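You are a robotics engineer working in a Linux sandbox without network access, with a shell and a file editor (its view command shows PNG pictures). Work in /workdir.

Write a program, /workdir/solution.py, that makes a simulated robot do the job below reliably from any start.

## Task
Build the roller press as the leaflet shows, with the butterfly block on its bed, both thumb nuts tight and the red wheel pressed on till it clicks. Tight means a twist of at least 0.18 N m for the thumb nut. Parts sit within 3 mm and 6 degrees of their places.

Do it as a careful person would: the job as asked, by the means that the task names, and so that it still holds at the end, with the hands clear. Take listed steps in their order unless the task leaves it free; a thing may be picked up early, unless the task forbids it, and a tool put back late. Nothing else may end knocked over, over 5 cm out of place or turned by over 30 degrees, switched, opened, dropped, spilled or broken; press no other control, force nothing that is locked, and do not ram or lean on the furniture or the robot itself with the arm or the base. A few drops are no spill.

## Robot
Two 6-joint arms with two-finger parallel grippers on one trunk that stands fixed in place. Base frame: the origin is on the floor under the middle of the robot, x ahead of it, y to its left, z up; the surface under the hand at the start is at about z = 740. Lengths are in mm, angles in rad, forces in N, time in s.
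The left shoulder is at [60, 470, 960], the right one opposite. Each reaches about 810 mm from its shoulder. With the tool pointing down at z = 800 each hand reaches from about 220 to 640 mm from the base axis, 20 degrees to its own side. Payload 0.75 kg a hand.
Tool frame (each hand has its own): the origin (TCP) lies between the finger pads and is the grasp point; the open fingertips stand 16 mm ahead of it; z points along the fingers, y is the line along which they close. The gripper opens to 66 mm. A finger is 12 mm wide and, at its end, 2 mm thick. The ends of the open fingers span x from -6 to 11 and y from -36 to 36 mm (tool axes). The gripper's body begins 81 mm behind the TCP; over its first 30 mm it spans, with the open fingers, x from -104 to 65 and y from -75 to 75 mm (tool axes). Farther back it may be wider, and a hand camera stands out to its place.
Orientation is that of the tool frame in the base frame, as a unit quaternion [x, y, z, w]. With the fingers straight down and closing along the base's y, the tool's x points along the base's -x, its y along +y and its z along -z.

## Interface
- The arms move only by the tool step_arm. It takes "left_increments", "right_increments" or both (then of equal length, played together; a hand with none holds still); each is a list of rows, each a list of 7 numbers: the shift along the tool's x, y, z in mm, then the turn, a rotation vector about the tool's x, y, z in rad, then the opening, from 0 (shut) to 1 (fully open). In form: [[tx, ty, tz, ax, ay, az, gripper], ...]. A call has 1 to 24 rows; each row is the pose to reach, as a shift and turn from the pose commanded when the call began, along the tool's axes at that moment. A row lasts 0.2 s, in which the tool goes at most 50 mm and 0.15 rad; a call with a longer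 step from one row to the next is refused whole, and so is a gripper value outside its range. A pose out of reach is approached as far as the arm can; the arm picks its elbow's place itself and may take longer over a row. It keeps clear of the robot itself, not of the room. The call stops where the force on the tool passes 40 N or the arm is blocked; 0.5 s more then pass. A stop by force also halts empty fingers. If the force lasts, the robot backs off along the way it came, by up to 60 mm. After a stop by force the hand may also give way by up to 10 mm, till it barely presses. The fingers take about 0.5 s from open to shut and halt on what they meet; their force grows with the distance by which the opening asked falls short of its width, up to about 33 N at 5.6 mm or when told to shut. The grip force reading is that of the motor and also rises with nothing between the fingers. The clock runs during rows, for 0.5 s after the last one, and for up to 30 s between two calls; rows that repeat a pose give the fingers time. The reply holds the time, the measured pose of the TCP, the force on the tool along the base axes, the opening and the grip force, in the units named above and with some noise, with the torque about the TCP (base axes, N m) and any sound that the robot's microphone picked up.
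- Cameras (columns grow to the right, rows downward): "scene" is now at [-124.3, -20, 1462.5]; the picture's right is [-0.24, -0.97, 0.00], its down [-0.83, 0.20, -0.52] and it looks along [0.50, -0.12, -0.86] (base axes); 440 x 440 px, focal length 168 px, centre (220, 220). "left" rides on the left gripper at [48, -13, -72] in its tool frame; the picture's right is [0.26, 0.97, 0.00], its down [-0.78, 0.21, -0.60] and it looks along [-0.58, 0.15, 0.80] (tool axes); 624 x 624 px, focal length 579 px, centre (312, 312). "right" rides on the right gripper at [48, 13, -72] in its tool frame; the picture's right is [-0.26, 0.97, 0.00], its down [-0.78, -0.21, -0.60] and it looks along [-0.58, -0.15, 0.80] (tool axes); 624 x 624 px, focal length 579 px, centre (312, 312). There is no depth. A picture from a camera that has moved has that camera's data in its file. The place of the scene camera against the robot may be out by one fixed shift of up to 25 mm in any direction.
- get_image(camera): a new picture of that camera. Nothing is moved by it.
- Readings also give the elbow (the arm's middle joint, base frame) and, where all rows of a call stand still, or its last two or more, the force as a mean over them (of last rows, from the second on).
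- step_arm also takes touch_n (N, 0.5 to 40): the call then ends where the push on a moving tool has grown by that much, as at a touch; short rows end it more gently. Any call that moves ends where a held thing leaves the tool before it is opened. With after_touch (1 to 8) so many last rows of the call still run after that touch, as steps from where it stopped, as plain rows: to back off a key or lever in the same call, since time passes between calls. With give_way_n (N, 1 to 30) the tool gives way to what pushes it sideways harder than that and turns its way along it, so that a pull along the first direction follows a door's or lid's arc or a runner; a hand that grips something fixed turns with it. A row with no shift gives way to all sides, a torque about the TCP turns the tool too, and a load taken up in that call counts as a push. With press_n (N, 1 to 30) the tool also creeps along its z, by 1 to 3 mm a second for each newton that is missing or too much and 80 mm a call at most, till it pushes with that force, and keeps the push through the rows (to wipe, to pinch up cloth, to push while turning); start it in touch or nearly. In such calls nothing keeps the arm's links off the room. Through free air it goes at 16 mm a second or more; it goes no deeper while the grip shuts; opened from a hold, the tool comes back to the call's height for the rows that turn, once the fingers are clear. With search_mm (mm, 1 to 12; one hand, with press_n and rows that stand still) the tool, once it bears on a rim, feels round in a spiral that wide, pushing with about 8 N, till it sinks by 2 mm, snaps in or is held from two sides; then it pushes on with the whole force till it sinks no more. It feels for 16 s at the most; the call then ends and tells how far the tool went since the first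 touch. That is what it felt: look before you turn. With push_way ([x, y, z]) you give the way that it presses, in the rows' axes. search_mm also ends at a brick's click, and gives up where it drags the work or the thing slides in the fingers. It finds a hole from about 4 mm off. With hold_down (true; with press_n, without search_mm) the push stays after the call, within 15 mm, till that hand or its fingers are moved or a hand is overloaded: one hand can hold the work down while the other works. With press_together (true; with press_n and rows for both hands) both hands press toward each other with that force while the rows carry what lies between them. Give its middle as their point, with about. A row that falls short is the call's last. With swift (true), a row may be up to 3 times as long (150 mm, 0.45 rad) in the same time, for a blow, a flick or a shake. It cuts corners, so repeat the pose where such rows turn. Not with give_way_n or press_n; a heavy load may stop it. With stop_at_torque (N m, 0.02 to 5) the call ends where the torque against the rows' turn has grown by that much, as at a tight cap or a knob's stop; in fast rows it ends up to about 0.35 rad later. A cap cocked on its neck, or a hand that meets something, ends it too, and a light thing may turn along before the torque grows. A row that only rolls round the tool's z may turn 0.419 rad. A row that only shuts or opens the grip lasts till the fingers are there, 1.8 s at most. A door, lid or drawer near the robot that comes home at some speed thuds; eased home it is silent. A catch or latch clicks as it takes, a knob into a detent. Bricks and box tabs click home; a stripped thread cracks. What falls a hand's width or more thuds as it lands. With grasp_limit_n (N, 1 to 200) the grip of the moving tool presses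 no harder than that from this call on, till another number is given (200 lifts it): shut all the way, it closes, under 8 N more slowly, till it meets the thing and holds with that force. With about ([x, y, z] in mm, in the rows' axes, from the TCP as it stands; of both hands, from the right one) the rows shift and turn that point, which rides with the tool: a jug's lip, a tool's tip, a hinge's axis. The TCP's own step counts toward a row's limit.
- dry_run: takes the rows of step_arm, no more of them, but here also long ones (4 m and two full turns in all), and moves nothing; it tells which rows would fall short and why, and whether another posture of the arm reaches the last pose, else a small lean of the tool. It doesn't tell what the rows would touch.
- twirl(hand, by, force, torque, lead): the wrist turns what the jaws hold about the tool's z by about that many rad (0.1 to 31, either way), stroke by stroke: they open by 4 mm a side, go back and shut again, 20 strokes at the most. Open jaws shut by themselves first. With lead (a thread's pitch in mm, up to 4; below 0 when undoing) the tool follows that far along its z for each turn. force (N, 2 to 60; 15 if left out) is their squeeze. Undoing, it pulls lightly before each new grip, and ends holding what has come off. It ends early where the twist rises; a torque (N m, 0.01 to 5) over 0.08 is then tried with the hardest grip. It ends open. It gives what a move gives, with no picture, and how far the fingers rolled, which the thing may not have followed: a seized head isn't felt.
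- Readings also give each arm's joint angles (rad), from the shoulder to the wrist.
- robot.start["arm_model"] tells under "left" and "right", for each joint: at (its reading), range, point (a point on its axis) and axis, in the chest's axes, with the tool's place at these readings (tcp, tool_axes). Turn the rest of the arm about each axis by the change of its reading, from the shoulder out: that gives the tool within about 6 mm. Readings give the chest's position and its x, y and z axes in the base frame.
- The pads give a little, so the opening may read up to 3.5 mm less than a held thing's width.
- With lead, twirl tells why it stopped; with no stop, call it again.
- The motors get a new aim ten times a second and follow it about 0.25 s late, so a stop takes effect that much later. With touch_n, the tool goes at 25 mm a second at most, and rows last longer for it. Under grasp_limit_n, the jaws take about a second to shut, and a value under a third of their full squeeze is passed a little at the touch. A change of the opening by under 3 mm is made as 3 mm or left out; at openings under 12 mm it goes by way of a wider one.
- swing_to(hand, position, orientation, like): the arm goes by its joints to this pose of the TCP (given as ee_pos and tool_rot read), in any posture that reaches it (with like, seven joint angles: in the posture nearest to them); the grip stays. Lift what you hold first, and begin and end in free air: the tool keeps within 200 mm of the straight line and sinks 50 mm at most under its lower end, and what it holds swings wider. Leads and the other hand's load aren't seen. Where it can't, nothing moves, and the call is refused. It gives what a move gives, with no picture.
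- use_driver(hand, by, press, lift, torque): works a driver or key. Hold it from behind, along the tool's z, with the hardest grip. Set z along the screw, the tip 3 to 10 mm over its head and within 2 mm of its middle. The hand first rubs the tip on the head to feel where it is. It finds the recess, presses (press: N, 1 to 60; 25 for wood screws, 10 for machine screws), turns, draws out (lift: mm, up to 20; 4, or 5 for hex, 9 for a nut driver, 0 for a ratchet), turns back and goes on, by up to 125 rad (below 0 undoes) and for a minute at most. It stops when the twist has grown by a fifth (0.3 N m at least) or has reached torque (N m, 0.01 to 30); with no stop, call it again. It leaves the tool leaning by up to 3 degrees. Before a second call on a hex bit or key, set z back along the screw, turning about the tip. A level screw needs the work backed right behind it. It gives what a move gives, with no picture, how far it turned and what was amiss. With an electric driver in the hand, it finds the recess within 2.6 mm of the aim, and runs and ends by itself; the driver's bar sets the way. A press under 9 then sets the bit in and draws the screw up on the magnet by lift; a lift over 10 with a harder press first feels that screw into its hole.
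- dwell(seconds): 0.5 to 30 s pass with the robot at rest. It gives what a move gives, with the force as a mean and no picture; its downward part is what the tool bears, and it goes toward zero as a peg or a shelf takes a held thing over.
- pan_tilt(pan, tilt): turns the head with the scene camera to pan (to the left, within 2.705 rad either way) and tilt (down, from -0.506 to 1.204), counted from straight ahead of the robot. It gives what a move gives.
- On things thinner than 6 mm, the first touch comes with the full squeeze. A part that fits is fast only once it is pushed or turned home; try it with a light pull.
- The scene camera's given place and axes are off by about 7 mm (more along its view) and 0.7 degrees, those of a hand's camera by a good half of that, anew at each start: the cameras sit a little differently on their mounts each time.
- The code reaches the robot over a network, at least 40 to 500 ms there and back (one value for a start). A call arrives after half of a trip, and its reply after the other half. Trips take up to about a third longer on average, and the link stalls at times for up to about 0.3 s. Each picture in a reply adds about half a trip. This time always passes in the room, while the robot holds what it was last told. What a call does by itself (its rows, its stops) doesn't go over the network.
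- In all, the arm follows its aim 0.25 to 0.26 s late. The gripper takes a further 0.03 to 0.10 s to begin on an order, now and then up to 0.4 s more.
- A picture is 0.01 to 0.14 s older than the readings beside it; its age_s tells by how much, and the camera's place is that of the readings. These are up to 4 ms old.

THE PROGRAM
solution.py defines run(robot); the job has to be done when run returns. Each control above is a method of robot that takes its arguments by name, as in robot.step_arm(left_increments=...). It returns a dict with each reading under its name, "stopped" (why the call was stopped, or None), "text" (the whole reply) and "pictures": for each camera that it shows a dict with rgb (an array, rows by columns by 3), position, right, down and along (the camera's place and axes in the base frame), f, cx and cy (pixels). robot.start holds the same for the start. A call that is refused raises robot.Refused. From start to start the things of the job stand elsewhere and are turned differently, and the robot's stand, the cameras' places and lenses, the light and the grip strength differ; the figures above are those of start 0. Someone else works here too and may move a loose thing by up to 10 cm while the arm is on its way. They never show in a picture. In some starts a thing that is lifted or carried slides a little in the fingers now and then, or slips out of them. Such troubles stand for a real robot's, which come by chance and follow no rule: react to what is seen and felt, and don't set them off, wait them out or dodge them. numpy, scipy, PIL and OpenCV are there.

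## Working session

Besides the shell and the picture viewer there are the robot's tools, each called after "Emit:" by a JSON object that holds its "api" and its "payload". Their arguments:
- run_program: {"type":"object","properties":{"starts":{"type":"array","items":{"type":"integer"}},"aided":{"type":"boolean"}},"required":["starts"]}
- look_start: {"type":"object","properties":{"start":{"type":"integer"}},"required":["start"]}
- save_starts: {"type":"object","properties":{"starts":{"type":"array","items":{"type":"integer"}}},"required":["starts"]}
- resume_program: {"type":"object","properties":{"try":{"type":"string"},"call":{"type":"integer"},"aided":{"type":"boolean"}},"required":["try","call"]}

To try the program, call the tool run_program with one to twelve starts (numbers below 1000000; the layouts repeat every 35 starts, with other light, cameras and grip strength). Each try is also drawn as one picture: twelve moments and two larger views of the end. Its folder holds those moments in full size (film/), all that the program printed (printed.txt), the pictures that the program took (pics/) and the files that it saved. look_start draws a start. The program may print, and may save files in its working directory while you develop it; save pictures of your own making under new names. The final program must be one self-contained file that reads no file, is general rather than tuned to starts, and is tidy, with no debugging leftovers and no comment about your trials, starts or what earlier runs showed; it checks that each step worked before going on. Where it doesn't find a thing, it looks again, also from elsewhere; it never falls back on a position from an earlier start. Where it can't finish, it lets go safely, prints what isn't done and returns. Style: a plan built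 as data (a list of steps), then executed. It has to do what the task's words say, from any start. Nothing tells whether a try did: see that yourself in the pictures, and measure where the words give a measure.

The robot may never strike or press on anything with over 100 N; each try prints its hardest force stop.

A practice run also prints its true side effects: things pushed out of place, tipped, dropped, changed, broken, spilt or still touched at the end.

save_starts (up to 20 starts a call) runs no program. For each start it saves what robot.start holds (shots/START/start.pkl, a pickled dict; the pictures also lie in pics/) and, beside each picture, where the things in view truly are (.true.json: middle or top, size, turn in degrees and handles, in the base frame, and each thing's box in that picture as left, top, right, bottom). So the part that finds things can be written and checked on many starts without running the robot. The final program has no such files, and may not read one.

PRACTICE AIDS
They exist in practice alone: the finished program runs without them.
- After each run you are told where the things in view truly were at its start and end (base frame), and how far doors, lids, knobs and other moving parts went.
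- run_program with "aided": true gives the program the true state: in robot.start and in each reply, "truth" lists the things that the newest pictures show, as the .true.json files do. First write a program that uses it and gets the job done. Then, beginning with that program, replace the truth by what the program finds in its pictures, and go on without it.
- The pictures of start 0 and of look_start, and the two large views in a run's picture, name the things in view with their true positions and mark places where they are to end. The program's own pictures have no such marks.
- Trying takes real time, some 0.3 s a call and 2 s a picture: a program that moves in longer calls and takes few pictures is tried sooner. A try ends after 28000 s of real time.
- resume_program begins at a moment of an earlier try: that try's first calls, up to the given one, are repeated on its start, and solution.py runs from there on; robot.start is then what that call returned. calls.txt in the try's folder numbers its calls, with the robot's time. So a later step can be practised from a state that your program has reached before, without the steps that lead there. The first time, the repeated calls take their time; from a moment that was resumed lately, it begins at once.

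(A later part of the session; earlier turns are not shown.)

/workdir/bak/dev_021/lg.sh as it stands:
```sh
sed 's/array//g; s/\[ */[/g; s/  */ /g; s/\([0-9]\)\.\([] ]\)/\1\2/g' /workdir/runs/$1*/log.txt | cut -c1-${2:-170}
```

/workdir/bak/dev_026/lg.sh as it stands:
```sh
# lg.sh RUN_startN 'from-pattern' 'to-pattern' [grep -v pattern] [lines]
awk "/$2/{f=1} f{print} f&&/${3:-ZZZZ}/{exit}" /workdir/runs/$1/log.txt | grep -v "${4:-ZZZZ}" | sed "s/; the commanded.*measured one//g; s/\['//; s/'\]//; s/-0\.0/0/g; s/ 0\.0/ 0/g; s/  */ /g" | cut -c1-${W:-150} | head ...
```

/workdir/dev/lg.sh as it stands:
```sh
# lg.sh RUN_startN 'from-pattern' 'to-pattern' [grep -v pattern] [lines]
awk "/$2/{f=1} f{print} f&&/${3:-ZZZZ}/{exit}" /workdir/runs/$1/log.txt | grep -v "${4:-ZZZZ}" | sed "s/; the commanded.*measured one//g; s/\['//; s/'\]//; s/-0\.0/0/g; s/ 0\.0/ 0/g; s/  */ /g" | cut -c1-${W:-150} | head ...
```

```bash
cd /workdir/dev; for s in 2 6 10; do echo == $s; W=190 sh lg.sh 026_start$s 'STEP 15' 'XXXX' 'exam|FORGET' 42; done
```

```text
== 2
[358 746] STEP 15 wheel
[358 746] take left wheel lean 20 w 49 391.2 148.1 770.7 0 0.3 -89.7
[363 761] exam wheel e69 p100 s100 u3 off 85.5 -63.8 -20.9 0.3 -0.3 -173.9
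[365 764] see l wheel e68 p100 s100 u8 off 85.5 -63.8 -20.9 0.3 -0.3 -174.0
[368 769] took 48.3 0 0 0.9 0 -0.1 0
[370 771] see l wheel e49 p99 s99 u0 off 86.2 -62.5 -1.3 -0.1 -0.3 -173.8
[375 786] see l wheel e54 p100 s100 u1 off 23.9 -0.7 0.3 -0.1 -0.1 0.2
[378 794] see r base e83 p52 s33 u1 | drive e83 p94 s60 u8 | wheel e72 p100 s72 u4 off 22.5 -1.7 1.1 -0.2 0 -0.1
[379 794] see l base e95 p78 s9 u18 | drive e60 p100 s11 u2 | wheel e54 p100 s100 u0 off 23.1 -1.6 0.3 -0.2 0.2 -0.1
[379 794] attend eyes 2 q -0.9 0.5 1.9 -0.5 0.6 -2.0
[380 797] bring 16 off 16.3 0.6 -0.3 -0.1 -0.1 -0.3 F -4.0 4.7 0.7 w 48.3
[381 797] see r base e83 p57 s33 u0 | drive e84 p92 s60 u3 | wheel e72 p99 s78 u6 off 16.1 0.4 -0.4 -0.1 -0.1 -0.3
[382 797] see l base e70 p62 s14 u14 | drive e71 p100 s14 u4 | wheel e54 p100 s100 u0 off 16.1 0.5 -0.4 -0.2 0 -0.3
[383 802] adv off -0.6 1.4 3.4 -0.7 0.6 -0.4 F -0.3 1.6 -2.1 w 48.3
[384 802] see r base e84 p65 s33 u1 | drive e88 p92 s47 u18 | wheel e65 p95 s54 u0 off 2.3 -0.2 2.2 -0.7 1.4 -1.2
[385 802] see l base e81 p51 s15 u33 | drive e84 p94 s11 u8 | wheel e54 p100 s95 u2 off 1.9 0 1.4 -0.7 1.6 -0.9
[385 802] ENTERED wheel
[392 822] adv -0.6 -0.4 -0.8
[393 824] step_arm {} STOP:stopped in row 5 (right hand): the force on the tool passed its limit at 44 N (the readings are from after the stop)
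[394 825] TROUBLE stopped in row 5 (right hand): the force on the tool passed its limit at 44 N (the readings are from after the stop)
[396 828] release [] F 0.3 1.4 -0.7 w 0
[400 834] STEP 15 wheel
[403 841] see l wheel e55 p100 s100 u0 off 22.7 -0.2 0 -0.1 0.1 0.1
[406 846] see r base e85 p46 s36 u3 | drive e71 p92 s56 u23 | wheel e74 p100 s82 u3 off 21.2 -0.5 0.9 -0.1 0.1 0.2
[407 846] see l base e85 p79 s13 u3 | drive e35 p97 s12 u1 | wheel e55 p100 s100 u0 off 21.3 -0.5 0.6 -0.2 -0.1 0.2
[407 846] attend eyes 2 q -0.9 0.5 1.8 -0.4 0.6 -2.1
[408 850] bring 16 off 15.7 0.1 0.3 0.3 -0.2 0.3 F -4.6 5.2 1.7 w 48.3
[409 850] see r base e85 p51 s35 u2 | drive e74 p91 s56 u10 | wheel e76 p100 s75 u5 off 15.4 0.3 0.6 0.3 -0.2 0.4
[410 850] see l base e84 p54 s17 u0 | drive e39 p95 s15 u1 | wheel e53 p100 s100 u0 off 15.4 0.3 0.7 0.3 -0.2 0.4
[411 855] adv off 7.5 -1.0 1.0 -0.3 -0.3 -0.2 F 1.0 2.5 -2.6 w 48.3
[412 855] see r base e84 p53 s35 u1 | drive e77 p89 s51 u7 | wheel e77 p99 s65 u1 off 8.9 1.0 2.2 -0.3 -0.1 1.0
[413 855] see l base e81 p54 s21 u4 | drive e72 p100 s11 u3 | wheel e56 p100 s95 u7 off 8.7 1.3 2.7 -0.3 -0.8 0.8
[413 855] not in wheel
[414 862] jig off 1.5 3.5 5.8 -1.0 -0.4 -0.2 F -0.2 0.8 -1.6 w 48.3
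[415 862] SHOVED drive roller 0.19->0.85
[415 862] see r base e11 p48 s36 u1 | drive e85 p95 s41 u4 | wheel e68 p85 s58 u2 off 8.4 17.0 2.6 -1.0 0.8 5.0
[416 862] see l base e23 p46 s18 u14 | drive e69 p100 s12 u7 | wheel e52 p100 s100 u3 off 8.8 16.9 3.0 -1.0 -0.2 4.5
[416 862] not in wheel
[417 870] jig off 1.0 19.3 7.1 -1.4 0.3 3.5 F -1.1 1.6 -1.9 w 48.3
[418 870] SHOVED drive roller 0.21->0.86
[418 870] see r base e13 p45 s36 u7 | drive e86 p90 s41 u2 | wheel e65 p71 s49 u6 off 3.4 29.5 6.6 -1.3 2.0 8.3
[419 870] see l base e2 p27 s14 u1 | drive e62 p90 s11 u2 | wheel e53 p100 s100 u17 off 4.2 29.3 6.7 -1.4 0.8 7.3
== 6
[355 634] STEP 15 wheel
[355 634] take left wheel lean 20 w 49 385.7 169.4 770.6 0 0.6 -93.8
[360 647] exam wheel e67 p100 s100 u4 385.6 169.5 770.7 0 0.6 -93.8
[362 649] see l wheel e56 p100 s100 u6 385.6 169.5 770.8 0 0.4 -93.8
[365 654] took 48.3 0.9 0 -0.2 0 0.1 0
[367 655] see l wheel e59 p98 s100 u0 385.9 167.6 794.3 0 -0.2 -93.8
[372 668] see l wheel e56 p99 s100 u0 off 21.2 -1.7 -0.5 -0.3 0.1 0.3
[375 673] see r base e83 p97 s33 u1 | drive e77 p99 s61 u2 | wheel e71 p99 s91 u4 off 20.2 -2.4 -0.3 -0.3 0.2 0
[376 673] see l base e86 p90 s12 u10 | drive e56 p100 s14 u1 | wheel e58 p99 s100 u0 off 20.3 -2.4 -0.5 -0.3 0.4 0
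[376 673] attend eyes 2 q -0.9 0.5 1.9 -0.4 0.5 -2.1
[377 675] bring 16 off 16.8 0 0.2 -0.1 0.1 -0.1 F -2.8 4.3 1.3 w 48.3
[378 675] see r base e84 p97 s32 u0 | drive e78 p99 s61 u1 | wheel e71 p98 s79 u2 off 16.8 0.1 0.2 -0.1 0.1 -0.1
[379 675] see l base e71 p90 s15 u17 | drive e68 p100 s15 u1 | wheel e58 p99 s100 u0 off 16.6 0 0.2 -0.1 0.2 0
[380 678] adv off 2.0 1.8 3.1 -0.7 0.5 -0.5 F 1.1 0.7 -3.5 w 48.3
[381 678] see r base e81 p97 s32 u0 | drive e85 p98 s51 u5 | wheel e71 p93 s58 u0 off 2.5 -0.3 2.3 -0.7 1.0 -1.1
[382 678] see l base e75 p86 s16 u17 | drive e76 p95 s12 u5 | wheel e56 p98 s95 u2 off 2.5 0 0.8 -0.6 1.5 -1.1
[382 678] ENTERED wheel
[389 695] adv 0.3 0.8 -1.0
[390 696] step_arm {} STOP:stopped in row 4 (right hand): the force on the tool passed its limit at 44 N (the readings are from after the stop)
[391 697] TROUBLE stopped in row 4 (right hand): the force on the tool passed its limit at 44 N (the readings are from after the stop)
[393 698] release [] F 1.1 2.4 -0.5 w 0
[397 704] STEP 15 wheel
[400 710] see l wheel e57 p98 s100 u0 off 22.7 0 0.1 0 -0.1 -0.3
[403 714] see r base e80 p99 s34 u2 | drive e72 p99 s55 u8 | wheel e68 p98 s81 u4 off 22.0 0 -0.2 0 0.4 -0.3
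[404 714] see l base e86 p100 s11 u7 | drive e37 p87 s13 u4 | wheel e58 p99 s100 u0 off 21.9 -0.1 -0.1 -0.1 0.2 -0.2
[404 714] attend eyes 2 q -0.9 0.5 1.9 -0.4 0.6 -2.1
[405 717] bring 16 off 16.4 2.7 -0.6 0.2 0 0.1 F -2.8 4.2 1.4 w 48.3
[406 717] see r base e79 p99 s34 u3 | drive e73 p98 s55 u3 | wheel e67 p95 s85 u3 off 16.4 2.8 -0.8 0.2 0.2 0.1
[407 717] see l base e84 p89 s15 u1 | drive e40 p100 s12 u2 | wheel e56 p99 s100 u0 off 16.4 2.8 -0.8 0.2 0.1 0.1
[408 719] bring 14 off 14.6 0.5 -0.7 0.2 -0.4 0.3 F -3.3 4.2 1.2 w 48.3
[409 719] see r base e80 p99 s34 u1 | drive e74 p98 s55 u3 | wheel e68 p98 s82 u2 off 14.6 0.7 -0.8 0.2 -0.3 0.3
[410 719] see l base e79 p84 s16 u2 | drive e47 p100 s12 u6 | wheel e56 p98 s100 u0 off 14.7 0.9 -0.8 0.2 -0.5 0.4
[411 722] adv off 4.2 -1.9 1.4 -0.6 0.6 0.6 F 1.6 2.1 -2.8 w 48.3
[412 722] SHOVED drive roller 0.45->0.73
[412 722] see r base e81 p99 s34 u1 | drive e73 p95 s50 u1 | wheel e65 p95 s65 u1 off 9.1 -0.6 2.2 -0.6 0.8 0.7
[413 722] see l base e76 p83 s16 u5 | drive e63 p100 s12 u3 | wheel e53 p98 s95 u2 off 9.1 -0.4 1.8 -0.6 0.4 1.1
[413 722] not in wheel
[414 728] jig off 1.9 3.5 4.6 -1.0 1.1 -0.1 F 0.8 -1.8 -3.4 w 48.3
[415 728] SHOVED base 0.14->0.75
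[415 728] see r base e75 p98 s31 u3 | drive e73 p94 s46 u9 | wheel e66 p98 s79 u1 off 9.1 8.1 4.3 -1.0 2.0 1.2
[416 728] see l base e81 p82 s17 u3 | drive e77 p100 s14 u6 | wheel e55 p98 s97 u5 off 9.2 8.3 4.5 -1.1 1.3 1.4
[416 728] not in wheel
== 10
[328 616] STEP 15 wheel
[328 616] take left wheel lean 20 w 49 397.4 148.8 771.1 0 0.8 -92.7
[333 628] exam wheel e73 p100 s100 u1 397.3 148.9 771.2 0 0.8 -92.7
[335 630] see l wheel e73 p100 s100 u2 397.3 148.9 771.3 0 0.7 -92.7
[338 635] took 48.3 -0.6 0 -0.4 0 -0.2 0
[340 637] see l wheel e62 p100 s97 u0 396.9 149.0 793.3 -0.6 0.2 -92.5
[344 648] see l wheel e70 p100 s97 u0 off 22.9 -0.4 1.8 0.2 -0.3 -0.1
[347 656] see r base e84 p85 s33 u2 | drive e80 p98 s57 u4 | wheel e75 p99 s71 u7 off 23.9 -0.3 1.4 0.2 -0.4 -0.2
[348 656] see l base e96 p79 s9 u9 | drive e51 p100 s12 u3 | wheel e69 p100 s97 u0 off 23.6 -0.2 2.0 0.2 -0.6 -0.2
[348 656] attend eyes 2 q -0.9 0.4 2.0 -0.4 0.5 -2.2
[349 658] bring 16 off 14.6 -0.5 0.2 0.2 0.2 0.3 F -2.7 3.4 1.9 w 48.3
[350 658] see r base e83 p83 s32 u1 | drive e79 p98 s58 u2 | wheel e72 p100 s73 u5 off 14.6 -0.5 0.4 0.2 0.2 0.3
[351 658] see l base e90 p56 s15 u5 | drive e64 p100 s15 u1 | wheel e70 p100 s97 u0 off 14.5 -0.4 0.5 0.2 0.2 0.2
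[352 661] adv off 3.8 0.2 3.9 -0.5 0.6 -0.2 F -0.4 1.6 -2.4 w 48.3
[353 661] SHOVED drive roller 0.52->0.79
[353 661] see r base e82 p83 s32 u2 | drive e79 p94 s55 u1 | wheel e77 p98 s53 u3 off 8.7 0.9 6.7 -0.5 0 0.4
[354 661] see l base e86 p60 s22 u5 | drive e79 p100 s12 u7 | wheel e71 p100 s93 u7 off 8.7 0.6 4.0 -0.5 0.7 0.3
[354 661] not in wheel
[355 667] jig off 2.3 0.9 8.0 -1.5 1.7 -0.4 F 2.2 -4.0 -3.9 w 48.3
[356 667] SHOVED base 0.15->0.75
[356 667] see r base e75 p92 s32 u3 | drive e84 p91 s51 u7 | wheel e68 p98 s81 u2 off 10.0 5.7 8.8 -1.4 1.6 1.0
[357 667] see l base e86 p69 s22 u12 | drive e53 p100 s17 u1 | wheel e70 p100 s97 u7 off 10.1 5.5 9.1 -1.4 0.9 1.0
[357 667] not in wheel
[358 673] jig off 3.0 5.4 13.3 -2.3 2.0 0.7 F 0.4 -0.4 -2.5 w 48.3
[359 673] SHOVED drive roller 0.47->0.78
[359 673] see r base e25 p86 s29 u22 | drive e78 p92 s50 u1 | wheel e70 p93 s75 u1 off 9.3 9.8 13.9 -2.3 2.7 2.0
[360 673] see l base e14 p55 s21 u6 | drive e91 p100 s13 u3 | wheel e66 p100 s94 u6 off 9.2 9.8 13.6 -2.2 2.3 2.1
[360 673] not in wheel
[362 677] bring 23.0 off 23.7 1.2 0.4 0.2 -0.1 -0.2 F -3.9 3.1 1.8 w 48.3
[363 677] SHOVED base 0.18->0.83
[363 677] SHOVED drive roller 0.29->0.83
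[363 677] see r base e83 p92 s28 u1 | drive e83 p93 s48 u1 | wheel e76 p100 s72 u2 off 23.7 1.4 0.7 0.1 0.6 -0.3
[364 677] see l base e92 p64 s12 u7 | drive e68 p100 s11 u3 | wheel e69 p100 s97 u12 off 24.1 1.1 0.6 0.1 -0.6 -0.2
[365 680] bring 16 off 16.4 -0.6 0.6 0 -0.1 0.2 F -3.0 3.8 2.0 w 48.3
[366 680] see r base e85 p89 s28 u1 | drive e79 p93 s50 u1 | wheel e72 p100 s73 u2 off 16.4 -0.5 0.4 0 0 0.2
[367 680] see l base e87 p77 s18 u21 | drive e67 p100 s15 u3 | wheel e71 p100 s97 u1 off 15.8 -0.8 0.9 -0.2 0 0.2
[368 683] adv off 7.6 1.1 0.5 -0.5 -0.1 -0.5 F -0.9 2.4 -4.7 w 48.3
[369 683] see r base e83 p89 s28 u1 | drive e83 p90 s49 u2 | wheel e76 p97 s60 u1 off 8.9 2.5 0.7 -0.5 0.5 0.1
[370 683] see l base e88 p75 s20 u6 | drive e84 p100 s11 u1 | wheel e69 p100 s92 u5 off 8.7 2.3 1.1 -0.5 -0.1 0
[370 683] not in wheel
[371 689] jig off 1.2 4.3 5.0 -1.4 0.8 -0.9 F 0.9 -2.1 -1.9 w 48.3
[372 689] SHOVED drive roller 0.32->0.81
```

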